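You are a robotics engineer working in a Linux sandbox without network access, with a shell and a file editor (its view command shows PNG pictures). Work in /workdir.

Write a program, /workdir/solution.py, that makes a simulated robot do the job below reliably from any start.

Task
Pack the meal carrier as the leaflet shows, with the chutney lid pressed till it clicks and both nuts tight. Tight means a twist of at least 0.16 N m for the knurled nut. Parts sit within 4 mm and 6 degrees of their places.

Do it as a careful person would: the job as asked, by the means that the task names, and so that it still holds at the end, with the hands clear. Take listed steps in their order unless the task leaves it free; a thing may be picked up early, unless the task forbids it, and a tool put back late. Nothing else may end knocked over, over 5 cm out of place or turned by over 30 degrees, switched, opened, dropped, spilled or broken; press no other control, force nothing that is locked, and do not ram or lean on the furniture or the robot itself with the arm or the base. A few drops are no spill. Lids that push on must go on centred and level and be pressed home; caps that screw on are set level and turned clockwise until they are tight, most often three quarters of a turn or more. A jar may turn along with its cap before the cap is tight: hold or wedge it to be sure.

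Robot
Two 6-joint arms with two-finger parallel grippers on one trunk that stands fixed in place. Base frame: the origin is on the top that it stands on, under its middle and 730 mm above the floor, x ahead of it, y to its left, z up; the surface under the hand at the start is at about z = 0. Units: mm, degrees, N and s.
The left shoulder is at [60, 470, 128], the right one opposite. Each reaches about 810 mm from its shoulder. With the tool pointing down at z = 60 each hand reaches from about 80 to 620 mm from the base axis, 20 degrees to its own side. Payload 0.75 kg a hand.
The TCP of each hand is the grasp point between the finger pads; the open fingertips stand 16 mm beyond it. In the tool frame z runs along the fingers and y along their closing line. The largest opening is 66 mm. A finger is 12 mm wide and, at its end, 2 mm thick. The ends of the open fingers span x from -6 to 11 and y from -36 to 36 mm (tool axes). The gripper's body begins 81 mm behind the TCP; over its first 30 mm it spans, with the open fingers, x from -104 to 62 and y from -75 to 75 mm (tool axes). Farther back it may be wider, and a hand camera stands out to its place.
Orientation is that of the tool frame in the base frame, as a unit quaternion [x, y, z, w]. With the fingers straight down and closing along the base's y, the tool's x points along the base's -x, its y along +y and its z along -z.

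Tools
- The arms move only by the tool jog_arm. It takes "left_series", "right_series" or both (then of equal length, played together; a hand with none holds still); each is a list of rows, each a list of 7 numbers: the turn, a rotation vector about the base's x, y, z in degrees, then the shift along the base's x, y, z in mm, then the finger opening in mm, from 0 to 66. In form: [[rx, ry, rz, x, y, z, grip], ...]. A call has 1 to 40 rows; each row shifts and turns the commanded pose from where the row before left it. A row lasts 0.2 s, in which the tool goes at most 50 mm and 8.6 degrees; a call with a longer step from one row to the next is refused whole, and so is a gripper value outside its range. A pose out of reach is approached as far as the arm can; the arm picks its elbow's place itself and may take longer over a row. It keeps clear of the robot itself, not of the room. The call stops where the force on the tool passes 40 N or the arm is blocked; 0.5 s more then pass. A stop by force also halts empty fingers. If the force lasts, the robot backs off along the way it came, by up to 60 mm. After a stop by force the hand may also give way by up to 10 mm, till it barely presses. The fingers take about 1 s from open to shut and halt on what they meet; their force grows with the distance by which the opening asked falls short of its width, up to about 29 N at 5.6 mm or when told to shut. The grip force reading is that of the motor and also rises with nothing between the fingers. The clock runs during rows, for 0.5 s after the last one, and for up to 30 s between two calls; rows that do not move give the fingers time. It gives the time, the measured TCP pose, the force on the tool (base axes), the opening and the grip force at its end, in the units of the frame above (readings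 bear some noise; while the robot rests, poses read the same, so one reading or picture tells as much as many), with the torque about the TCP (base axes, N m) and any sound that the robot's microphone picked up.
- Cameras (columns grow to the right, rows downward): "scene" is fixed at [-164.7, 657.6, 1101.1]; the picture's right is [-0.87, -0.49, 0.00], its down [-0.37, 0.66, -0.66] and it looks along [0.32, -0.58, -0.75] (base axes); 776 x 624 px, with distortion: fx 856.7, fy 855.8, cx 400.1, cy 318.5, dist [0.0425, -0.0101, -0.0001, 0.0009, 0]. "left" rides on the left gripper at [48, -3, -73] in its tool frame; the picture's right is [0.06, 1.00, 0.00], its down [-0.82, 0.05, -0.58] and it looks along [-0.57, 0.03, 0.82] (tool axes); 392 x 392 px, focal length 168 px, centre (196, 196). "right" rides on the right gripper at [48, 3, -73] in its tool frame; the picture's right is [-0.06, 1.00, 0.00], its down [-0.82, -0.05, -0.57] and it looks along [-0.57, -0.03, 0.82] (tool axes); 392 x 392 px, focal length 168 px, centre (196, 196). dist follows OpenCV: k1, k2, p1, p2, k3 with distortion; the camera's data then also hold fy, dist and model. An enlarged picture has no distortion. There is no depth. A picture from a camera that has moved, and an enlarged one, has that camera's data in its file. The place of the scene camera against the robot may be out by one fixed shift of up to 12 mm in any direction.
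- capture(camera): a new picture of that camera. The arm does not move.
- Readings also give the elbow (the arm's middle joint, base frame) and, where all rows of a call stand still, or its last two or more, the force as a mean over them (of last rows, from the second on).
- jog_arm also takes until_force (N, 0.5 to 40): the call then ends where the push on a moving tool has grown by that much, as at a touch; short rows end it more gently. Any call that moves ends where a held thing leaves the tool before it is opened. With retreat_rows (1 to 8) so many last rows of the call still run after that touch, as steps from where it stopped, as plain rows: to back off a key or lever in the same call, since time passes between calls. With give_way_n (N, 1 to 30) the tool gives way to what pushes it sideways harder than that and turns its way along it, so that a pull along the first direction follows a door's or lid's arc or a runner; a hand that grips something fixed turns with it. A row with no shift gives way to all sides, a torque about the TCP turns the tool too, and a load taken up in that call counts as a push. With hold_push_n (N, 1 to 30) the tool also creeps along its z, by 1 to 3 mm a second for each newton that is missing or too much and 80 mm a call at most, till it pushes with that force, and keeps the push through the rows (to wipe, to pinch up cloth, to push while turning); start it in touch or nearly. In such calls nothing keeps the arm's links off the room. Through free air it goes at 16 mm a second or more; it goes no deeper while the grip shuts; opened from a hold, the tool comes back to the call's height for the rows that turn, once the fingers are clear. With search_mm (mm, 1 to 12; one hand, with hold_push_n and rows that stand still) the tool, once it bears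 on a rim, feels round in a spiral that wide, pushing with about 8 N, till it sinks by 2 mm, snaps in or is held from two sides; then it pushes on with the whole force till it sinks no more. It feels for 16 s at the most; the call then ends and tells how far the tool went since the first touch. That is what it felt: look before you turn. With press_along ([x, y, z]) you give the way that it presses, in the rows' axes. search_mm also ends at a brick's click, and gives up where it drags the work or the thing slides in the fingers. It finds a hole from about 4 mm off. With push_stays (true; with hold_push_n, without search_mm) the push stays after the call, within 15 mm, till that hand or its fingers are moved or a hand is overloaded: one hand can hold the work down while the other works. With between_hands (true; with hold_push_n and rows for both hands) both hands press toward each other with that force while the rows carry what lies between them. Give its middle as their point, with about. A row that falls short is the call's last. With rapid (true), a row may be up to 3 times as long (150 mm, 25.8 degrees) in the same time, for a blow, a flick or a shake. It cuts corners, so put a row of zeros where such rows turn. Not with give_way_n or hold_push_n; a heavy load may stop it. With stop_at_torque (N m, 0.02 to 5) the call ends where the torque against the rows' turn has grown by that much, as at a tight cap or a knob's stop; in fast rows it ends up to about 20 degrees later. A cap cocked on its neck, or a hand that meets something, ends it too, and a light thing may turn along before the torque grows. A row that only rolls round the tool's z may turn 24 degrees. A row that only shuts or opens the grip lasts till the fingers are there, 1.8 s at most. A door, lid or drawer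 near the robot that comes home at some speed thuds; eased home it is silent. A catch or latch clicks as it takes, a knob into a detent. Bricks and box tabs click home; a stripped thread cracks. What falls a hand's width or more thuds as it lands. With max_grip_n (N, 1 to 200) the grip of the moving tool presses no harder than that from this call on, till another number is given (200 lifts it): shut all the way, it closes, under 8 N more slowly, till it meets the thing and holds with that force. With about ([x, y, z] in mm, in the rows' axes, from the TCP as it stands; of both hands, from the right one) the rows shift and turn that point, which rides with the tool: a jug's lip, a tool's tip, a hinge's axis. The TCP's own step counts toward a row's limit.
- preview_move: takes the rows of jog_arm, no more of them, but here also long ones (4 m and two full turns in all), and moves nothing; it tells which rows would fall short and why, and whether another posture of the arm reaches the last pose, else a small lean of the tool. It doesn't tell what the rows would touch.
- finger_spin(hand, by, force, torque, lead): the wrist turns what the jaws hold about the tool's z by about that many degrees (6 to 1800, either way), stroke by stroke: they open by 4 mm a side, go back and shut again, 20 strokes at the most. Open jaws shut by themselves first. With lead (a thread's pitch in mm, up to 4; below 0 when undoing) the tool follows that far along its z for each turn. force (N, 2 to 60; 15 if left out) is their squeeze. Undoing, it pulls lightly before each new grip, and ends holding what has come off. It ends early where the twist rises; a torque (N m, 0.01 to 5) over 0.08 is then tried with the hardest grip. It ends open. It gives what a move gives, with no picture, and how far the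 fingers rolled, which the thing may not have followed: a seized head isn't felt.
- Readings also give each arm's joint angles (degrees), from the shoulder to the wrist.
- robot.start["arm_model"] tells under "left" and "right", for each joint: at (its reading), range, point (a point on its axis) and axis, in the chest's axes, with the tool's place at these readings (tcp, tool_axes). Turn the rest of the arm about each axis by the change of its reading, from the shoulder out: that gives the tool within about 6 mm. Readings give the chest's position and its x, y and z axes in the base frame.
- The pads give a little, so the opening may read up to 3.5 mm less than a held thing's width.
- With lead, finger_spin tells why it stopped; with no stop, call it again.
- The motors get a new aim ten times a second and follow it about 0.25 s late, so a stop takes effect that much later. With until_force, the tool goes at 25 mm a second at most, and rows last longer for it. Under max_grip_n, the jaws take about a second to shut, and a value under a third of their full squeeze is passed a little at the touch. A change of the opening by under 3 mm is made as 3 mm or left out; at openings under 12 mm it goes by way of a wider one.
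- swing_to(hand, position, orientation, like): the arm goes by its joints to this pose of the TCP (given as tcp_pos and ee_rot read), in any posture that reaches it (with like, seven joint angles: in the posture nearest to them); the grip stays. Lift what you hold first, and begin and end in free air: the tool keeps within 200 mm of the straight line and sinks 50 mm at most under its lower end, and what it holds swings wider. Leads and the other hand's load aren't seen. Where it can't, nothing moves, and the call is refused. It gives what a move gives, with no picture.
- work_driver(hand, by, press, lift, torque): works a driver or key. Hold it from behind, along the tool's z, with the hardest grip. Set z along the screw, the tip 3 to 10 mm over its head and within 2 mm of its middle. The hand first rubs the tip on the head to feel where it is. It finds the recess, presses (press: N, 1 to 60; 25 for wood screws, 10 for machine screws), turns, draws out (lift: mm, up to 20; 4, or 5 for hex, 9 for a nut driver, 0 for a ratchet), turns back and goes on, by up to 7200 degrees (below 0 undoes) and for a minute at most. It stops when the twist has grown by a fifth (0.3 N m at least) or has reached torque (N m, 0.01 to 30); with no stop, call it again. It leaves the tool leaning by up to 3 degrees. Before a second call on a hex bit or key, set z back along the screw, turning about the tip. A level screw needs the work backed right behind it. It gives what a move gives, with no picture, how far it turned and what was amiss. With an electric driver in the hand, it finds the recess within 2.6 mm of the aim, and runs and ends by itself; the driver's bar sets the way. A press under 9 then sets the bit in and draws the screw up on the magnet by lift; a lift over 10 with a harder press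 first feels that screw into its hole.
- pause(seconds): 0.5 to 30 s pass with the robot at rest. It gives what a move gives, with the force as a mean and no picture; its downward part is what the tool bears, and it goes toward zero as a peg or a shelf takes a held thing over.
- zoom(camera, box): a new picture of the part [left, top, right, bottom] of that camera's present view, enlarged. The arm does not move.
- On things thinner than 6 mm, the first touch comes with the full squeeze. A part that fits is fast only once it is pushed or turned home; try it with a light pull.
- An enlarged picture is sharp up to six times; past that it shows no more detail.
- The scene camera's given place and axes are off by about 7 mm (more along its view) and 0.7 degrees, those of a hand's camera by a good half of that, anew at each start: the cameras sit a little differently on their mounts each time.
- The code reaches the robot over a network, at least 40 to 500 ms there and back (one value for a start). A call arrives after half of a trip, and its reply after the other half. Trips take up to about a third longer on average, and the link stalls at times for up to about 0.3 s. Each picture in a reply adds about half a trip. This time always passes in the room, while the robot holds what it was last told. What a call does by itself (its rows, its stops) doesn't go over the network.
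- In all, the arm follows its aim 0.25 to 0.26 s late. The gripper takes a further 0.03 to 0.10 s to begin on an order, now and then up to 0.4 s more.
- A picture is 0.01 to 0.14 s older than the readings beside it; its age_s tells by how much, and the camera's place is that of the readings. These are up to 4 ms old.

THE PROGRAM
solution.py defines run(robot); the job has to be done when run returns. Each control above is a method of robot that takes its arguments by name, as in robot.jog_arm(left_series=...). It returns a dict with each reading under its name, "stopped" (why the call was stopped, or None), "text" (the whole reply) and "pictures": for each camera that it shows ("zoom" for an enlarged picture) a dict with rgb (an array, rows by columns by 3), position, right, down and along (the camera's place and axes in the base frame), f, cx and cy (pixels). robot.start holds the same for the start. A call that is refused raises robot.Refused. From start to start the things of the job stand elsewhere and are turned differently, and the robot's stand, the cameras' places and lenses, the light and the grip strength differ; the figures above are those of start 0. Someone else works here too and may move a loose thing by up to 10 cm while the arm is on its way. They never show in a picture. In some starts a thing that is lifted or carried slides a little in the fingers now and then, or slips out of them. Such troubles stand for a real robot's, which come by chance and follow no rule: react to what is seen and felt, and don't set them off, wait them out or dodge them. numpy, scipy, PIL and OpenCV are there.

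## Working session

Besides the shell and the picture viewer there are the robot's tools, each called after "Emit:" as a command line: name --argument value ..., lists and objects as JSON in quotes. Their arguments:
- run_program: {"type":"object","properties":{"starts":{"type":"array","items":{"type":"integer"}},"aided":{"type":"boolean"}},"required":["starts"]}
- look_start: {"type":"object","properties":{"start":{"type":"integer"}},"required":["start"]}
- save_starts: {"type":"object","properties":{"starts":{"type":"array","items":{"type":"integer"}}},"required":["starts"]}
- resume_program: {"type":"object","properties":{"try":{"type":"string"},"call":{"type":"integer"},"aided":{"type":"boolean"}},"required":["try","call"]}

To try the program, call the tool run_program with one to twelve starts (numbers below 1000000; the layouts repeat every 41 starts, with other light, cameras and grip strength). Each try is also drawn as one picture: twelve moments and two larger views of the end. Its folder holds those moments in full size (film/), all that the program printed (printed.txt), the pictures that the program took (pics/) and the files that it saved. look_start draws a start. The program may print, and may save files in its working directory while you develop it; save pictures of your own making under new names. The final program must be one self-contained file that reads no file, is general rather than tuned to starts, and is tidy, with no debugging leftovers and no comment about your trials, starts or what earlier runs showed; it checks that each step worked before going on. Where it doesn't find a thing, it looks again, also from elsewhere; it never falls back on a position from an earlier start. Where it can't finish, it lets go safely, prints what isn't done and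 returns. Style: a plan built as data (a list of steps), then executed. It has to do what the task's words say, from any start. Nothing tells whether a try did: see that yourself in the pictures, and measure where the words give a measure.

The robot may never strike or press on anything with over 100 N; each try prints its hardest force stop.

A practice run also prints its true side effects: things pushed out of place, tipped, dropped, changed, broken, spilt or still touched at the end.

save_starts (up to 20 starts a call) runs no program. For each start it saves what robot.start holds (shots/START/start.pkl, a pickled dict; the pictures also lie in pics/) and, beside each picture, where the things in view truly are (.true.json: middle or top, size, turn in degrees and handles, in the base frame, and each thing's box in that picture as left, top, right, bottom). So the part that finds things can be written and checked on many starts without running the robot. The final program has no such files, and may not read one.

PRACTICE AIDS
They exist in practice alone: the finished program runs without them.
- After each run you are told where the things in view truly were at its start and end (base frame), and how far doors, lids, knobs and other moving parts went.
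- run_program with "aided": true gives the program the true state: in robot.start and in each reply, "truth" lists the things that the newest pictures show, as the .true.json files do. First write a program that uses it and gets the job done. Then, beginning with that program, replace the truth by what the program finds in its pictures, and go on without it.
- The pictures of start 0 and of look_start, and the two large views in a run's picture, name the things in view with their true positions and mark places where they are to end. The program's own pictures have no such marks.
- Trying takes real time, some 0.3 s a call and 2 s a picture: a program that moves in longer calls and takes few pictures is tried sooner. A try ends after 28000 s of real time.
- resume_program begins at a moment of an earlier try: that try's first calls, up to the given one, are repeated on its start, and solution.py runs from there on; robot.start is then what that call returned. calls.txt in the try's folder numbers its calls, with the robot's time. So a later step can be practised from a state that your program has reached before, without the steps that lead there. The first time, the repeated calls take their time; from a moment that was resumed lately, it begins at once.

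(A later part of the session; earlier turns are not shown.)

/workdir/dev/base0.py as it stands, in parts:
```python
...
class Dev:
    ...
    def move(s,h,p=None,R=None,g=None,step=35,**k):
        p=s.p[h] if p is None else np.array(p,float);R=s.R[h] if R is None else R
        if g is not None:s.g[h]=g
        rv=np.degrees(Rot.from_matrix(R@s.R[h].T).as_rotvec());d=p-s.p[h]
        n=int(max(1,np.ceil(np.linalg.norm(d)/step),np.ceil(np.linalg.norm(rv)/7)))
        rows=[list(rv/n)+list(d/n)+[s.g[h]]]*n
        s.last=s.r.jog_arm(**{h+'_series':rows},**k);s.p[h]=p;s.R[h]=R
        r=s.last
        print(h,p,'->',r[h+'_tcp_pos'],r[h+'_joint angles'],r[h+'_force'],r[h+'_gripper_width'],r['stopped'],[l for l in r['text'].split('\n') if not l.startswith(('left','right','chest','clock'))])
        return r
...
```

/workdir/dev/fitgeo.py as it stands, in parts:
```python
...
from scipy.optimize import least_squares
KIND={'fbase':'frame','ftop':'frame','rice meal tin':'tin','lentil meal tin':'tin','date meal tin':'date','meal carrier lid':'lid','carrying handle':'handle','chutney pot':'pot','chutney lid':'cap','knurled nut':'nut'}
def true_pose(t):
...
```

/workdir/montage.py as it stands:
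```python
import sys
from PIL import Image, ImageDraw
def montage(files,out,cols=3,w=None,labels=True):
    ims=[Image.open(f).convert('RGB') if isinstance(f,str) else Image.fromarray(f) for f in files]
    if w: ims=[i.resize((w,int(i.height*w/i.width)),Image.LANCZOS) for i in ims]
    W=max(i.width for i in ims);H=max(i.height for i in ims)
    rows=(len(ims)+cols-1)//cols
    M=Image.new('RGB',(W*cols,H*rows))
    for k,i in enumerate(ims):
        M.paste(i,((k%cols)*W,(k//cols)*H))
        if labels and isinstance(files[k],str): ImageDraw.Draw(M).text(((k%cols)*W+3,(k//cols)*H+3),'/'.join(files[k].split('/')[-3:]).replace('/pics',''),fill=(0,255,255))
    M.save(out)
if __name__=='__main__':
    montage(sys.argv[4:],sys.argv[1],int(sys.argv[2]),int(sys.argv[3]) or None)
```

View /tmp/m.png

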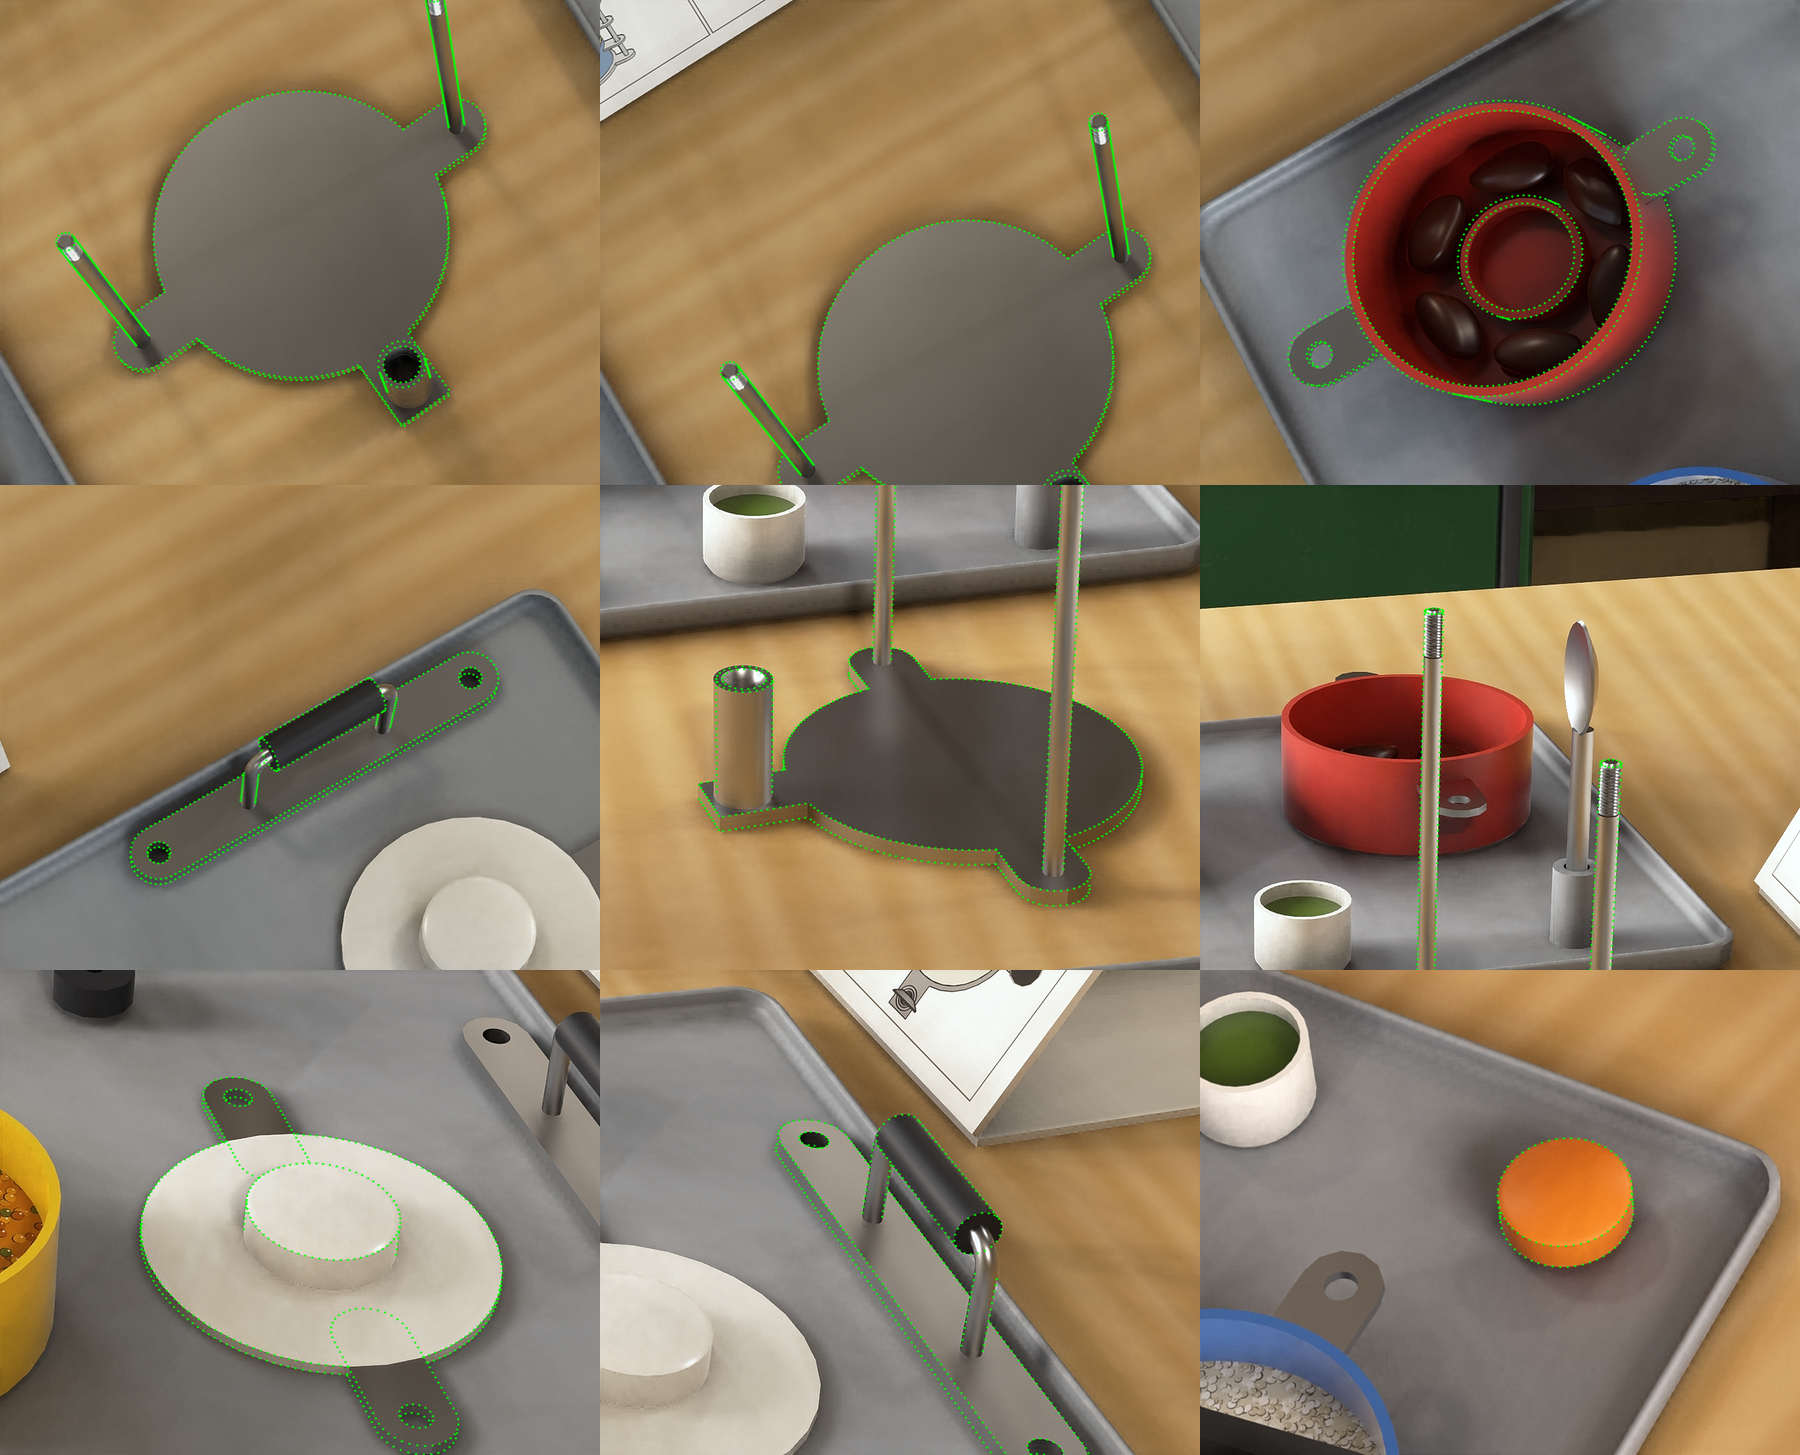

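```bash
cd /workdir
mkdir -p src; cat > src/10_geometry.py <<'EOF'
# ---------------------------------------------------------------- geometry

X, Y, Z = np.eye(3)
inv = np.linalg.inv
norm = np.linalg.norm


def pose(rotation=np.eye(3), place=(0, 0, 0)):
    T = np.eye(4)
    T[:3, :3], T[:3, 3] = rotation, place
    return T


def shift(x=0.0, y=0.0, z=0.0):
    return pose(place=(x, y, z))


def turn(axis, degrees):
    axis = np.asarray(axis, float)
    return pose(Rotation.from_rotvec(axis / norm(axis) * np.radians(degrees)).as_matrix())


def upright(place, yaw):
    return shift(*place) @ turn(Z, yaw)


def apply(T, points):
    return np.asarray(points, float) @ T[:3, :3].T + T[:3, 3]


def twist(vector, origin):
    """The motion that turns by vector[:3] (radians) about origin and shifts by vector[3:]."""
    R = Rotation.from_rotvec(vector[:3]).as_matrix()
    return pose(R, origin - R @ origin + vector[3:])


def difference(goal, now):
    """The turn (radians) and the shift of the origin that lead from one pose to another."""
    return np.r_[Rotation.from_matrix(goal[:3, :3] @ now[:3, :3].T).as_rotvec(), goal[:3, 3] - now[:3, 3]]


def blend(a, b, share):
    return twist(share * difference(b, a), a[:3, 3]) @ a


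def yaw_of(T):
    return np.degrees(np.arctan2(T[1, 0], T[0, 0]))


def tilt_of(T):
    return np.degrees(np.arccos(np.clip(T[2, 2], -1, 1)))


def wrap(degrees, period=360):
    return (degrees + period / 2) % period - period / 2


class Prism:
    """An upright solid: a disc or ring at a, or a bar from a to b, between two heights."""

    def __init__(self, a, radius, low, high, b=None, bore=0, holes=(), square=False, rims=(1, 1), drawn=True,
                 place=np.eye(4)):
        self.a = np.array(a, float)
        span = np.zeros(2) if b is None else np.array(b, float) - self.a
        self.length = norm(span)
        self.along = span / self.length if self.length else np.array([1.0, 0.0])
        self.across = np.array([-self.along[1], self.along[0]])
        self.radius, self.low, self.high, self.bore = radius, low, high, bore
        self.holes, self.square, self.rims, self.drawn = holes, square, rims, drawn
        self.place, self.unplace = place, inv(place)

    def edges(self, eye, step):
        """Points on the edges and outlines seen from eye, each with its tangent and outward normal."""
        eye, found = apply(self.unplace, eye), [np.zeros((0, 9))]

        def arc(centre, radius, z, start, sweep, outward=1):
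            n = int(max(5 * sweep / np.pi, sweep * radius / step))
            t = start + (np.arange(n) + 0.5) / n * sweep
            out = np.c_[np.cos(t), np.sin(t), 0 * t]
            found.append(np.c_[np.r_[centre, z] + radius * out, np.cross(Z, out), outward * out])

        def line(p, q, out):
            n = max(2, int(norm(q - p) / step))
            t = (np.arange(n)[:, None] + 0.5) / n
            found.append(np.c_[p + t * (q - p), np.tile(np.r_[(q - p) / norm(q - p), out, 0], (n, 1))])

        b, side = self.a + self.length * self.along, self.radius * self.across
        heading = np.arctan2(self.along[1], self.along[0])
        for z in [z for z, rim in zip((self.low, self.high), self.rims) if rim and self.drawn]:
            for sign, end in ((1, b), (-1, self.a)):
                if self.length:
                    line(np.r_[self.a + sign * side, z], np.r_[b + sign * side, z], sign * self.across)
                if self.square:
                    line(np.r_[end + side, z], np.r_[end - side, z], sign * self.along)
                else:
                    arc(end, self.radius, z, heading - sign * np.pi / 2, np.pi)
            for centre, radius in [*self.holes, *([(self.a, self.bore)] if self.bore else [])]:
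                arc(centre, radius, z, 0, 2 * np.pi, -1)
        sight = eye[:2] - self.a
        if self.drawn and not self.length and norm(sight) > self.radius:
            for sign in (1, -1):
                t = np.arctan2(sight[1], sight[0]) + sign * np.arccos(self.radius / norm(sight))
                out = np.array([np.cos(t), np.sin(t)])
                foot = self.a + self.radius * out
                line(np.r_[foot, self.low], np.r_[foot, self.high], out)
        found, R = np.vstack(found), self.place[:3, :3]
        return np.c_[apply(self.place, found[:, :3]), found[:, 3:6] @ R.T, found[:, 6:] @ R.T]

    def covers(self, xy, margin=0.0):
        u, w = (xy - self.a) @ self.along, (xy - self.a) @ self.across
        if self.square:
            return (abs(w) < self.radius - margin) & (u > margin) & (u < self.length - margin)
        r = np.hypot(w, u - np.clip(u, 0, self.length))
        inside = (r < self.radius - margin) & ((r > self.bore + margin) | (self.bore == 0))
        for centre, radius in self.holes:
            inside &= norm(xy - centre, axis=-1) > radius + margin
        return inside

    def contains(self, points):
        p = apply(self.unplace, points)
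        return self.covers(p[:, :2]) & (p[:, 2] > self.low - 0.01) & (p[:, 2] < self.high + 0.01)

    def hides(self, points, eye, margin=0.15):
        p = apply(self.unplace, points)
        ray = apply(self.unplace, eye) - p
        rise = np.where(abs(ray[:, 2]) < 1e-9, 1e-9, ray[:, 2])
        cuts = np.clip([(self.low + margin - p[:, 2]) / rise, (self.high - margin - p[:, 2]) / rise], 0, 1)
        enter, leave = cuts.min(0), cuts.max(0)
        start, run = p[:, :2] + enter[:, None] * ray[:, :2], (leave - enter)[:, None] * ray[:, :2]
        if self.length:
            hit = self.covers(start + np.linspace(0, 1, 7)[:, None, None] * run, margin).any(0)
        else:
            k = np.clip(((self.a - start) * run).sum(1) / np.maximum((run * run).sum(1), 1e-9), 0, 1)
            nearest = norm(start + k[:, None] * run - self.a, axis=1)
            farthest = np.maximum(norm(start - self.a, axis=1), norm(start + run - self.a, axis=1))
            hit = (nearest < self.radius - margin) & ((farthest > self.bore + margin) | (self.bore == 0))
        return hit & (leave > enter)


class Oval:
    """An ellipsoid with its axes along those of its part."""

    def __init__(self, centre, radii):
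        self.centre, self.radii = np.array(centre, float), np.array(radii, float)

    def edges(self, eye, step):
        sight = (eye - self.centre) / self.radii
        far = norm(sight)
        u = np.cross(sight, Z) / norm(np.cross(sight, Z))
        w = np.cross(sight / far, u)
        t = np.linspace(0, 2 * np.pi, int(5 * self.radii.max() / step), endpoint=False)[:, None]
        unit = sight / far ** 2 + np.sqrt(max(1 - far ** -2, 0)) * (np.cos(t) * u + np.sin(t) * w)
        tangent, out = (np.cos(t) * w - np.sin(t) * u) * self.radii, unit / self.radii
        return np.c_[self.centre + unit * self.radii, tangent / norm(tangent, axis=1)[:, None],
                     out / norm(out, axis=1)[:, None]]

    def contains(self, points):
        return norm((points - self.centre) / self.radii, axis=1) < 1

    def hides(self, points, eye):
        p, ray = (points - self.centre) / self.radii, (eye - points) / self.radii
        k = np.clip(-(p * ray).sum(1) / (ray * ray).sum(1), 0, 1)
        return norm(p + k[:, None] * ray, axis=1) < 0.98


EOF
cat > src/20_parts.py <<'EOF'
# ---------------------------------------------------------------- the parts
# Each part has its origin under its middle and its x axis along the line of the two rods.

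SPAN, ROD_TOP, PLATE, TUBE_TOP = 72.0, 168.0, 5.0, 45.0
TIN_RADIUS, TIN_HEIGHT, EAR = 52.5, 42.0, 30.0
TRAY_FLOOR = 4.0
MIDDLE = (0, 0)
RODS = ((-SPAN, 0), (SPAN, 0))
TUBE = (0, -72.0)


def ears(low, root):
    return [Prism((np.sign(rod[0]) * root, 0), 11, low, low + 3, b=rod, holes=[(rod, 4.45)]) for rod in RODS]


def tin(filling):
    return [Prism(MIDDLE, TIN_RADIUS, 2.5, TIN_HEIGHT, bore=48.9), *ears(EAR, 60.6),
            Prism(MIDDLE, 50, 0, filling, drawn=False)]


SHAPES = {
    "frame": [Prism(MIDDLE, 55.8, 0, PLATE), Prism(RODS[0], 11, 0, PLATE, b=RODS[1]),
              Prism(MIDDLE, 11, 0, PLATE, b=(0, -83), square=True), Prism(TUBE, 8.5, PLATE, TUBE_TOP, bore=6.6),
              *[Prism(rod, 3, PLATE, ROD_TOP - 0.5, rims=(0, 1)) for rod in RODS]],
    "rice tin": tin(25),
    "lentil tin": tin(25),
    "date tin": tin(3) + [Prism(MIDDLE, 22.5, 3, 14.5, bore=19.5, rims=(0, 1))],
    "chutney pot": [Prism(MIDDLE, 18.5, 0, 26, bore=15.85), Prism(MIDDLE, 17, 0, 19, drawn=False)],
    "chutney lid": [Prism(MIDDLE, 18, 5, 14.1)],
    "carrier lid": [Prism(MIDDLE, 51.9, 0, 3), Prism(MIDDLE, 22, 3, 14.9), *ears(0, 45)],
    "handle": [Prism(RODS[0], 11, 0, 5, b=RODS[1], holes=[(rod, 4.5) for rod in RODS]),
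               Prism(MIDDLE, 6.9, -24, 24, place=shift(z=40) @ turn(Y, 90)),
               *[Prism((x, 0), 2.9, 5, 32, rims=(0, 0)) for x in (-31.2, 31.2)]],
    "nut": [Prism(MIDDLE, 13.65, 4, 15, bore=3.25)],
    "spoon": [Prism(MIDDLE, 4, 0, 84, rims=(0, 0)), Oval((0, 0, 105), (15, 4, 22))],
}


class Part:
    def __init__(self, name, kind=None, place=None):
        self.name, self.kind, self.pose = name, kind or name, place
        self.shapes = SHAPES[self.kind]

    def edges(self, eye, step):
        """The part's edge points and tangents in the base frame, less those inside the part itself."""
        found = np.vstack([shape.edges(apply(inv(self.pose), eye), step) for shape in self.shapes])
        for shape in self.shapes:
            found = found[~shape.contains(found[:, :3] + 0.6 * found[:, 6:])]
        return apply(self.pose, found[:, :3]), found[:, 3:6] @ self.pose[:3, :3].T

    def hides(self, points, eye):
        back = inv(self.pose)
        points, eye = apply(back, points), apply(back, eye)
        return np.any([shape.hides(points, eye) for shape in self.shapes], axis=0)


EOF
cat > src/00_head.py <<'EOF'
"""Packs the meal carrier: three tins, chutney pot and lid, carrier lid, handle, two nuts and the spoon."""

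import cv2
import numpy as np
from scipy.ndimage import gaussian_filter1d
from scipy.spatial.transform import Rotation

EOF
cat > /tmp/a.py <<'EOF'
import pickle,sys,numpy as np,cv2
sys.path.insert(0,'.')
from montage import montage
ims=[]
for s in (1,4,7):
    st=pickle.load(open(f'shots/{s}/start.pkl','rb'))
    for h in('left','right'):
        im=st['pictures'][h]['rgb'];ims.append(cv2.resize((255*(im[120:]/255.)**.55).astype(np.uint8),None,fx=1.6,fy=1.6,interpolation=cv2.INTER_CUBIC))
montage(ims,'/tmp/m.png',3)
from scipy.spatial.transform import Rotation as Rot
for h in('left','right'):
  A=[]
  for s in range(20):
    st=pickle.load(open(f'shots/{s}/start.pkl','rb'));p=st['pictures'][h];R=Rot.from_quat(st[h+'_ee_rot']).as_matrix()
    A.append(np.r_[R.T@(p['position']-st[h+'_tcp_pos']),R.T@p['right'],R.T@p['down'],R.T@p['along']])
  print(h,np.mean(A,0).round(4),np.std(A,0).round(4))
EOF
python3 /tmp/a.py
```

```text
left [ 4.78018e+01 -3.09890e+00 -7.22844e+01  6.05000e-02  9.98200e-01
 -3.00000e-04 -8.16900e-01  4.94000e-02 -5.74700e-01 -5.73600e-01
  3.50000e-02  8.18400e-01] [7.549e-01 8.226e-01 2.263e-01 1.000e-03 1.000e-04 1.400e-03 5.000e-04
 1.100e-03 7.000e-04 7.000e-04 1.400e-03 5.000e-04]
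right [ 4.75362e+01  2.96050e+00 -7.30025e+01 -6.02000e-02  9.98200e-01
 -1.00000e-04 -8.16800e-01 -4.94000e-02 -5.74800e-01 -5.73800e-01
 -3.45000e-02  8.18300e-01] [6.449e-01 6.424e-01 3.943e-01 9.000e-04 1.000e-04 1.300e-03 5.000e-04
 1.000e-03 7.000e-04 7.000e-04 1.200e-03 5.000e-04]
```

View /tmp/m.png

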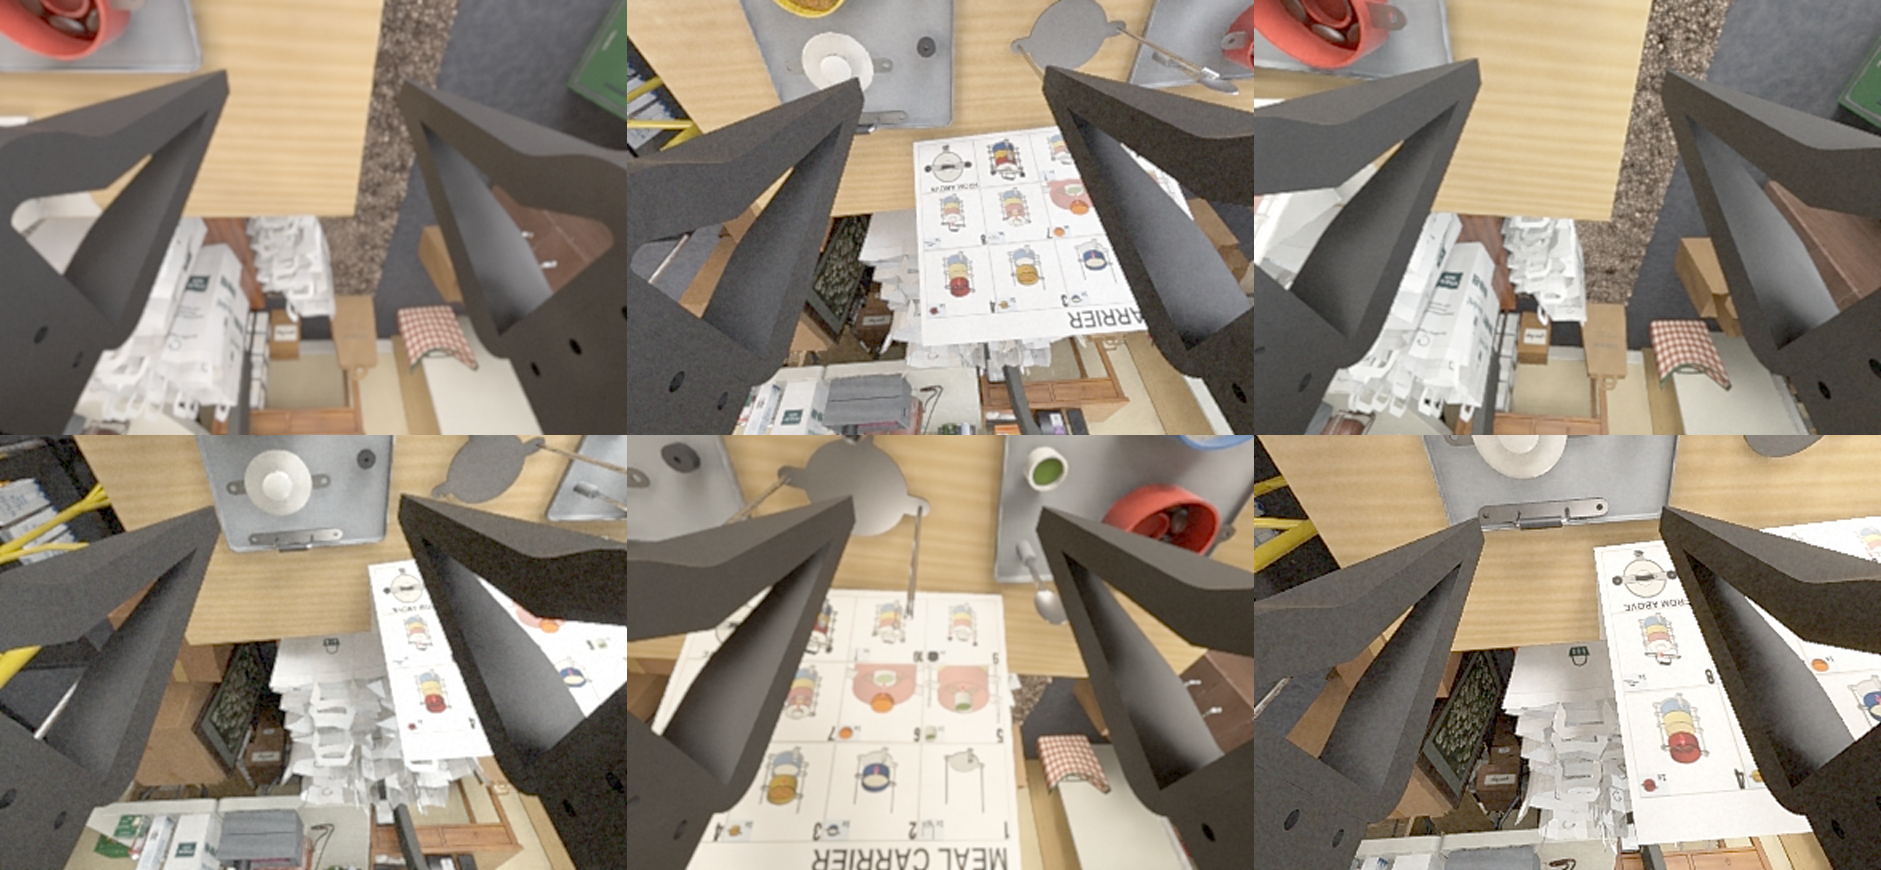

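```bash
cd /workdir; cat > src/30_vision.py <<'EOF'
# ---------------------------------------------------------------- fitting the parts' edges to pictures

class View:
    """A picture and the place of its camera (x right, y down, z along its view)."""

    def __init__(self, picture, place, hand=None):
        self.rgb, self.pose, self.hand = picture["rgb"], place, hand
        self.focal, self.centre = picture["f"], np.array([picture["cx"], picture["cy"]])
        self.size = np.array(self.rgb.shape[1::-1])
        self.image = 16 * np.sqrt(self.rgb.astype(np.float32) + 4)
        self.clear = np.ones(self.rgb.shape[:2], np.uint8)
        self.maps = {}
        smooth = cv2.GaussianBlur(self.image, (0, 0), 0.8)
        self.gx, self.gy = (cv2.Sobel(smooth, -1, *order, ksize=1) / 2 for order in ((1, 0), (0, 1)))
        self.grain = max(1.0, float(np.percentile(np.sqrt((self.gx ** 2 + self.gy ** 2).sum(2)), 30)))

    @property
    def eye(self):
        return self.pose[:3, 3]

    def project(self, points):
        local = apply(inv(self.pose), points)
        return local[..., :2] / np.maximum(local[..., 2:], 1.0) * self.focal + self.centre, local[..., 2]

    def shows(self, pixels, border=3):
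        inside = ((pixels > border) & (pixels < self.size - border)).all(-1)
        at = np.clip(pixels, 0, self.size - 1).astype(int)
        return inside & (self.clear[at[..., 1], at[..., 0]] > 0)

    def edge_map(self, blur):
        """Thinned edges as (cos, sin) of twice their direction, spread out by blur pixels."""
        if 0 not in self.maps:
            xx, yy, xy = (self.gx ** 2).sum(2), (self.gy ** 2).sum(2), (self.gx * self.gy).sum(2)
            power, double = np.hypot(xx - yy, 2 * xy), np.arctan2(2 * xy, xx - yy)
            v, u = np.indices(power.shape, np.float32)
            du, dv = np.cos(double / 2), np.sin(double / 2)
            crest = np.all([power >= cv2.remap(power, u + s * du, v + s * dv, cv2.INTER_LINEAR) for s in (1, -1)], 0)
            weight = crest * self.clear * power / (power + (3 * self.grain) ** 2)
            self.maps[0] = np.dstack([weight * np.cos(double), weight * np.sin(double)]).astype(np.float32)
        if blur not in self.maps:
            self.maps[blur] = cv2.GaussianBlur(self.maps[0], (0, 0), blur) * np.float32(2.5 * blur)
        return self.maps[blur]

    def edge_score(self, pixels, normals, blur):
        """How well each row of pixels lies on edges that have these normals, summed over the row."""
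        double = np.c_[normals[:, 0] ** 2 - normals[:, 1] ** 2, 2 * normals[:, 0] * normals[:, 1]]
        found = cv2.remap(self.edge_map(blur), (pixels - 0.5).astype(np.float32), None, cv2.INTER_LINEAR)
        return found.reshape(len(pixels), -1) @ double.astype(np.float32).ravel()

    def nearest_edges(self, pixels, normals, reach):
        """For each pixel, the offset along its normal to the likeliest edge, and that edge's weight."""
        steps = np.arange(-2 * reach - 2.5, 2 * reach + 2.6, 0.5)
        line = pixels[:, None] + steps[None, :, None] * normals[:, None] - 0.5
        tangents = normals[:, None, ::-1] * [-1, 1]
        profile = np.mean([cv2.remap(self.image, (line + k * tangents).astype(np.float32), None, cv2.INTER_LINEAR,
                                     borderMode=cv2.BORDER_REPLICATE) for k in (-1.2, 0, 1.2)], axis=0)
        slope = 2 * norm(gaussian_filter1d(profile, 1.1, axis=1, order=1), axis=2)
        before, here, after = slope[:, 2:-4], slope[:, 3:-3], slope[:, 4:-2]
        strength = here ** 2 / (here ** 2 + (3 * self.grain) ** 2) * ((here >= before) & (here > after))
        best = (strength * np.sqrt(here) * np.exp(-0.5 * (steps[3:-3] / reach) ** 2)).argmax(1)
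        pick = np.arange(len(best)), best
        bend = np.minimum(before[pick] - 2 * here[pick] + after[pick], -1e-6)
        return steps[3:-3][best] + np.clip(0.25 * (before[pick] - after[pick]) / bend, -0.3, 0.3), strength[pick]


class Freedom:
    """A way in which some parts or views may be off together: turns about origin and shifts, with their spread."""

    def __init__(self, bodies, origin, degrees=0.0, mm=0.0, axes=np.eye(3)):
        spread = np.r_[np.radians(np.broadcast_to(degrees, 3)), np.broadcast_to(mm, 3)]
        self.bodies, self.origin = list(bodies), np.array(origin, float)
        self.basis = (np.kron(np.eye(2), axes) * spread)[:, spread > 0]


def sliding(bodies, degrees, mm):
    """The freedom of things that stand on the table."""
    return Freedom(bodies, bodies[0].pose[:3, 3], (0, 0, degrees), (mm, mm, 0))


class Fit:
    """Moves parts and views within their freedoms until the parts' edges lie on those in the pictures."""

    def __init__(self, views, parts, freedoms, screens=()):
        self.views, self.parts, self.freedoms, self.screens = views, parts, freedoms, [*parts, *screens]
        ends = np.cumsum([f.basis.shape[1] for f in freedoms])
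        self.slices = [slice(end - f.basis.shape[1], end) for f, end in zip(freedoms, ends)]
        self.first = {body: body.pose for f in freedoms for body in f.bodies}
        self.state = np.zeros(ends[-1])
        self.information = np.eye(ends[-1])
        self.support, self.count = {}, {}

    def place(self, state):
        self.state = state
        for body, first in self.first.items():
            body.pose = first
        for freedom, part in zip(self.freedoms, self.slices):
            motion = twist(freedom.basis @ state[part], freedom.origin)
            for body in freedom.bodies:
                body.pose = motion @ body.pose

    def samples(self, spacing=3.0):
        """Per view and part: its visible edge pixels, their normals, and how the state moves them."""
        for view in self.views:
            for part in self.parts:
                step = spacing * norm(part.pose[:3, 3] + 15 * Z - view.eye) / view.focal
                points, tangents = part.edges(view.eye, step)
                pixels, depth = view.project(points)
                ahead = view.project(points + 0.01 * tangents)[0] - pixels
                keep = view.shows(pixels) & (depth > 15) & (norm(ahead, axis=1) * depth > 0.002 * view.focal)
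                for screen in self.screens:
                    keep[keep] = ~screen.hides(points[keep], view.eye)
                if keep.sum() < 4:
                    continue
                points, pixels, depth, ahead = points[keep], pixels[keep], depth[keep], ahead[keep]
                rays = (pixels - view.centre) / view.focal
                by_point = (view.pose[:3, :2].T - rays[:, :, None] * view.pose[:3, 2]) * (view.focal / depth)[:, None, None]
                by_state = np.zeros((len(points), 2, len(self.state)))
                for freedom, columns in zip(self.freedoms, self.slices):
                    sign = (part in freedom.bodies) - (view in freedom.bodies)
                    by_twist = np.concatenate([np.cross((points - freedom.origin)[:, None], by_point), by_point], 2)
                    by_state[:, :, columns] = sign * by_twist @ freedom.basis
                yield view, part, pixels, ahead[:, ::-1] * [-1, 1] / norm(ahead, axis=1)[:, None], by_state

    def search(self, tries=2500):
        """Tries many states, narrowing in on the best; for errors beyond the reach of refine."""
        rng = np.random.default_rng(0)
        samples = list(self.samples(5.0))
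        if not samples:
            return self
        moves = np.vstack([s[4].reshape(-1, len(self.state)) for s in samples])
        gains, axes = np.linalg.eigh(moves.T @ moves / len(moves) * 2)
        gains = np.sqrt(np.maximum(gains, 1e-9))
        blurs = [b for b in (12, 8, 5, 3, 2, 1.3, 1) if b < max(gains.max() / 3, 2.1)]
        states = rng.normal(size=(tries, len(gains))) * 1.2 * np.minimum(1, gains / blurs[0]) @ axes.T
        for blur in blurs:
            score = -1.5 * ((states + self.state) ** 2).sum(1)
            for view, _, pixels, normals, by_state in samples:
                moved = pixels + (states @ by_state.reshape(-1, len(gains)).T).reshape(tries, -1, 2)
                score += view.edge_score(moved, normals, blur)
            best = states[np.argsort(-score)[:tries // 25]]
            jitter = rng.normal(size=states.shape) * np.minimum(0.5, 0.8 * blur / gains) @ axes.T
            jitter[:len(best)] = 0
            states = np.tile(best, (25, 1)) + jitter
        self.place(self.state + best[0])
        return self

    def refine(self, reaches=(2.0, 1.5, 1.0, 1.0, 0.8)):
        for reach in reaches:
            self.information, pull = np.eye(len(self.state)), -self.state
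            self.support, self.count = {}, {}
            for view, part, pixels, normals, by_state in self.samples():
                offset, weight = view.nearest_edges(pixels, normals, reach)
                self.support[view, part] = float(np.mean((abs(offset) < 1) * weight))
                self.count[view, part] = len(offset)
                weight = weight / (1 + (offset / (0.7 * reach)) ** 2) ** 2 / reach ** 2
                slope = np.einsum("ni,nik->nk", normals, by_state)
                self.information = self.information + slope.T @ (weight[:, None] * slope)
                pull = pull + slope.T @ (weight * offset)
            self.place(self.state + np.linalg.solve(self.information, pull))
        return self

    def quality(self, part=None, view=None):
        """The share of the visible edges that were found in the pictures."""
        keys = [key for key in self.count if view in (None, key[0]) and part in (None, key[1])]
        return sum(self.support[key] * self.count[key] for key in keys) / (sum(self.count[key] for key in keys) + 3)


def camera_pose(picture):
    axes = np.c_[picture["right"], picture["down"], picture["along"]]
    return pose(Rotation.from_matrix(axes).as_matrix(), picture["position"])


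EOF
cat > dev/lib.py <<'EOF'
import glob,sys,pickle,os
_root='/workdir'
sys.path.insert(0,_root)
for _f in sorted(glob.glob(_root+'/src/*.py')): exec(compile(open(_f).read(),_f,'exec'))
from montage import montage
np.set_printoptions(precision=2,suppress=True,linewidth=200)
KIND={'meal carrier frame':'frame','rice meal tin':'rice tin','lentil meal tin':'lentil tin','date meal tin':'date tin','meal carrier lid':'carrier lid','carrying handle':'handle','chutney pot':'chutney pot','chutney lid':'chutney lid','knurled nut':'nut','carrier spoon':'spoon'}
def true_parts(truth):
    out=[]
    for t in truth:
        if t['name'] not in KIND: continue
        T=upright([*t['centre'][:2],t['foot_top_z'][0]],t['yaw'])
        if 'frame' in t['name']: T=T@shift(y=13.6)
        out.append(Part(KIND[t['name']],place=T))
    return out
def overlay(view,parts,scale=1.5,screens=(),col=(0,255,0)):
    im=cv2.resize(view.rgb,None,fx=scale,fy=scale,interpolation=cv2.INTER_CUBIC)
    f=Fit([view],parts,[Freedom([view],view.eye,1,1)],screens)
    for _,_,px,_,_ in f.samples(4):
        for u in px: cv2.circle(im,(int((u[0]*scale-.5)*16),int((u[1]*scale-.5)*16)),9,col,-1,cv2.LINE_AA,4)
    return im
def tool_read(r,h): return pose(Rotation.from_quat(r[h+'_ee_rot']).as_matrix(),r[h+'_tcp_pos'])
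EOF
cat > /tmp/a.py <<'EOF'
import sys;sys.path.insert(0,'dev')
from lib import *
import time
# ---- finger lines from the start pictures
class Lines:
    def __init__(s,segs): s.segs=segs;s.pose=np.eye(4)
    def edges(s,eye,step):
        t=np.linspace(.1,.9,9)[:,None]
        P=np.vstack([a+t*(b-a) for a,b in s.segs]);T=np.vstack([np.tile((b-a)/norm(b-a),(9,1)) for a,b in s.segs]);return P,T
    def hides(s,p,e): return np.zeros(len(p),bool)
from scipy.optimize import least_squares
data=[]
for s in range(20):
    st=pickle.load(open(f'shots/{s}/start.pkl','rb'))
    for h in('left','right'):
        p=st['pictures'][h];M=inv(tool_read(st,h))@camera_pose(p);data.append((s,h,p,M,st[h+'_gripper_width']))
def segs(x,w):
    out=[]
    for sg in(1,-1):
        f=lambda p:np.array([p[0],sg*(w/2+p[1]),p[2]])
        A,B,C,D=[x[0],0,x[1]],[x[2],0,x[1]],[x[3],x[4],-40],x[5:8]
        out+=[(f(A),f(B)),(f(B),f(C)),(f([A[0]+x[8],x[9],A[2]]),f(D))]
    return out
x=np.array([6,16,-5,-28,0,17,13,-15,0,2.])
s,h,p,M,w=data[1];v=View(p,M)
ims=[overlay(View(d[2],d[3]),[Lines(segs(x,d[4]))]) for d in data[2:8]]
montage(ims,'/tmp/m.png',3)
EOF
python3 /tmp/a.py
```

```text
(no output)
```

View /tmp/m.png

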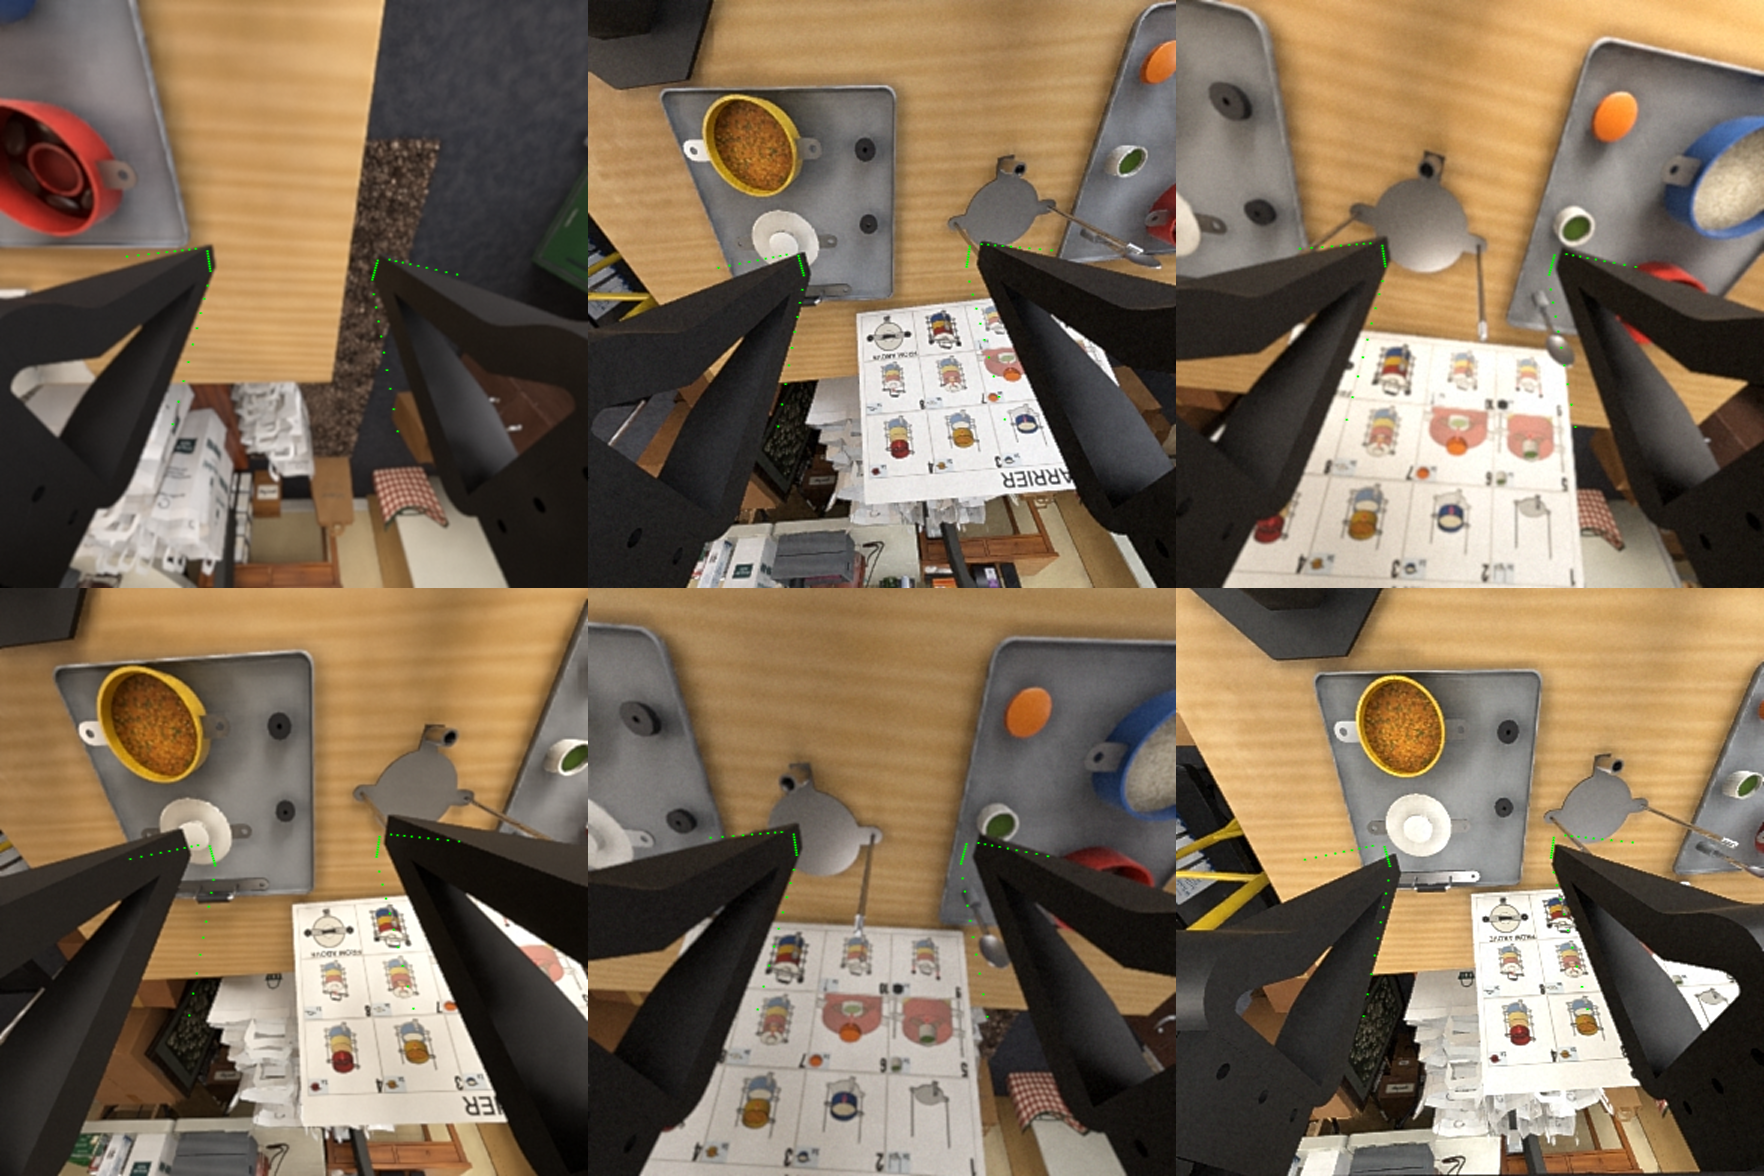

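```bash
cd /workdir; cat > dev/fingers.py <<'EOF'
import sys;sys.path.insert(0,'dev')
from lib import *
from scipy.optimize import least_squares
from scipy.sparse import lil_matrix
data=[]
for s in range(20):
    st=pickle.load(open(f'shots/{s}/start.pkl','rb'))
    for h in('left','right'):
        p=st['pictures'][h];M=inv(tool_read(st,h))@camera_pose(p);data.append((s,h,p,M,st[h+'_gripper_width']))
def lines2d(p):
    v=View(p,np.eye(4));out=[]
    g=cv2.GaussianBlur(p['rgb'].max(2),(0,0),.8).astype(float)
    for sg in (1,-1):
        # corner template search: dark wedge inside, bright outside
        best=None
        ins=np.array([[sg*a,b] for a,b in [(3,4),(3,8),(3,12),(10,8),(20,12),(30,16),(45,21),(60,27),(8,22),(14,35),(22,50),(30,68)]])
        outs=np.array([[sg*a,b] for a,b in [(-3,-2),(-4,4),(-4,10),(2,-3),(10,-1),(20,2),(30,5),(45,9),(60,14),(-1,22),(4,35),(10,50),(17,68)]])
        U,V=np.meshgrid(np.arange(235,290) if sg>0 else np.arange(105,160),np.arange(140,195))
        lg=np.log(g+5)
        sc=np.mean([lg[V+b,U+a] for a,b in outs],0)-np.mean([lg[V+b,U+a] for a,b in ins],0)
        k=np.unravel_index(sc.argmax(),sc.shape);A=np.array([U[k],V[k]],float)+.5
        for a,b in [((0,2),(0,11)),((3,20),(32,90)),((6,2),(70,22))]:
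            a=A+[sg*a[0],a[1]];b=A+[sg*b[0],b[1]]
            for reach in(3,2,1,1):
                t=np.linspace(0,1,int(norm(b-a)/2)+2);P=a+t[:,None]*(b-a);d=(b-a)/norm(b-a);n=np.array([-d[1],d[0]])
                o,w=v.nearest_edges(P,np.tile(n,(len(P),1)),reach)
                r=least_squares(lambda x:w*(o-x[0]*(1-t)-x[1]*t),[np.median(o)]*2,loss='cauchy',f_scale=.4*reach);a=a+r.x[0]*n;b=b+r.x[1]*n
            out.append((a,b,float(np.mean(w*(abs(r.fun)<.5)))))
    return out
L=[lines2d(d[2]) for d in data]
def segs(x,w):
    out=[]
    for sg in(1,-1):
        f=lambda p:np.array([p[0],sg*(w/2+p[1]),p[2]])
        out+=[(f([6,x[0],x[1]]),f([-6,x[0],x[1]])),(f([x[2],x[0],x[1]]),f([x[3],x[4],-30])),(f([x[5],x[6],x[1]]),f([x[7],x[8],-30]))]
    return out
def res(z):
    x=z[:9];R=[]
    for i,(d,ls) in enumerate(zip(data,L)):
        e=z[9+6*i:15+6*i];C=twist(e*[.004,.004,.004,3,3,3],d[3][:3,3])@d[3];Ci=inv(C)
        for (A,B),(a,b,q) in zip(segs(x,66),ls):
            P=apply(Ci,[A,B]);P=P[:,:2]/P[:,2:]*168.2+196;t=(P[1]-P[0])/norm(P[1]-P[0]);n=np.array([-t[1],t[0]])
            R+=[(a-P[0])@n/.2*(q>.5),(b-P[0])@n/.2*(q>.5)]
        R+=list(e)
    return np.r_[R,x[0]/.3,(x[1]-16)/.3]
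S=lil_matrix((40*18+2,9+240));S[:,:9]=1
for i in range(40): S[18*i:18*i+18,9+6*i:15+6*i]=1
r=least_squares(res,np.r_[0,16,-5,-22,4,6,2,18,20,np.zeros(240)],jac_sparsity=S,loss='soft_l1',x_scale='jac')
print(r.x[:9]);E=r.x[9:].reshape(-1,6)*[.23,.23,.23,3,3,3];print(E.mean(0),E.std(0));print(E[:8])
F=r.fun[:-2].reshape(40,18)[:,:12]*.2;print(F.mean(0),F.std(0));print(np.mean([[l[2] for l in ls] for ls in L],0))
EOF
python3 dev/fingers.py
```

```text
[ -0.36  15.99  -0.94 -15.74   3.26   8.62   1.18  18.83  18.13]
[-0.05 -0.17  0.57  0.01  0.38 -0.26] [0.26 1.76 2.53 4.13 3.82 6.73]
[[ -0.27  -7.68   0.3    6.47   1.69   5.71]
 [ -0.01   0.45   0.08  -2.29  -2.5   10.3 ]
 [  0.05   3.32  10.91  -4.16  13.68 -20.61]
 [  0.09   0.18   0.43   0.88  -2.87   2.04]
 [  0.28   0.    -0.05  -0.32  -1.66   0.79]
 [ -0.65  -0.1   -0.39  -9.13   1.    13.34]
 [  0.02  -0.14   0.14  -1.69  -2.89   2.97]
 [ -0.09   0.4    0.3    7.84  -2.11  -3.52]]
[ 0.26  0.03 -0.19 -0.33 -0.    0.84 -0.05  0.   -0.    0.42  0.01 -0.05] [1.15 0.7  0.75 1.43 0.3  3.14 0.34 0.11 0.18 1.45 0.22 0.29]
[0.99 0.97 0.89 0.99 0.97 0.97]
```

```bash
cd /workdir; python3 - <<'EOF'
s=open('dev/fingers.py').read()
s=s.replace("def res(z):","""def resid(x,d,ls,e):
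    C=twist(e*[.004,.004,.004,3,3,3],d[3][:3,3])@d[3];Ci=inv(C);R=[]
    for (A,B),(a,b,q) in zip(segs(x,66),ls):
        P=apply(Ci,[A,B]);P=P[:,:2]/P[:,2:]*168.2+196;t=(P[1]-P[0])/norm(P[1]-P[0]);n=np.array([-t[1],t[0]])
        R+=[(a-P[0])@n/.2,(b-P[0])@n/.2]
    return np.array(R)
x0=np.array([-0.36,15.99,-0.94,-15.74,3.26,8.62,1.18,18.83,18.13])
keep=[]
for i in range(40):
    r=least_squares(lambda e:np.r_[resid(x0,data[i],L[i],np.r_[0,0,0,e]),e],np.zeros(3))
    if abs(r.fun).max()<6: keep.append(i)
print(len(keep));data=[data[i] for i in keep];L=[L[i] for i in keep];N=len(keep)
def res(z):""").replace("40*18+2,9+240","N*18+2,9+6*N").replace("for i in range(40): S","for i in range(N): S").replace("np.r_[0,16,-5,-22,4,6,2,18,20,np.zeros(240)]","np.r_[x0,np.zeros(6*N)]").replace("reshape(40,18)","reshape(N,18)")
open('dev/fingers.py','w').write(s)
EOF
python3 dev/fingers.py
```

```text
29
[ -0.35  16.03  -1.24 -17.8    4.19   8.37   1.18  18.1   19.97]
[-0.    0.01  0.08  0.35 -0.27  0.09] [0.16 0.13 0.22 3.88 1.93 4.07]
[[-0.01  0.46  0.06 -2.56 -2.51 10.39]
 [ 0.07  0.13  0.42  0.7  -2.91  2.16]
 [ 0.17 -0.   -0.08 -0.57 -1.88  0.86]
 [-0.08 -0.12  0.13 -1.99 -3.07  3.04]
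 [-0.07  0.16  0.31  7.98 -2.05 -3.26]
 [-0.2  -0.01  0.1  -1.67  0.88  0.96]
 [-0.1  -0.09 -0.11 -3.42  0.59  1.35]
 [-0.38 -0.03  0.16 -2.78  1.09  2.25]]
[-0.02  0.02  0.01  0.01 -0.02 -0.05  0.01 -0.02  0.01  0.01 -0.02 -0.01] [0.08 0.12 0.13 0.11 0.37 0.21 0.09 0.12 0.13 0.11 0.24 0.1 ]
[0.99 0.99 0.94 0.99 0.97 0.98]
```

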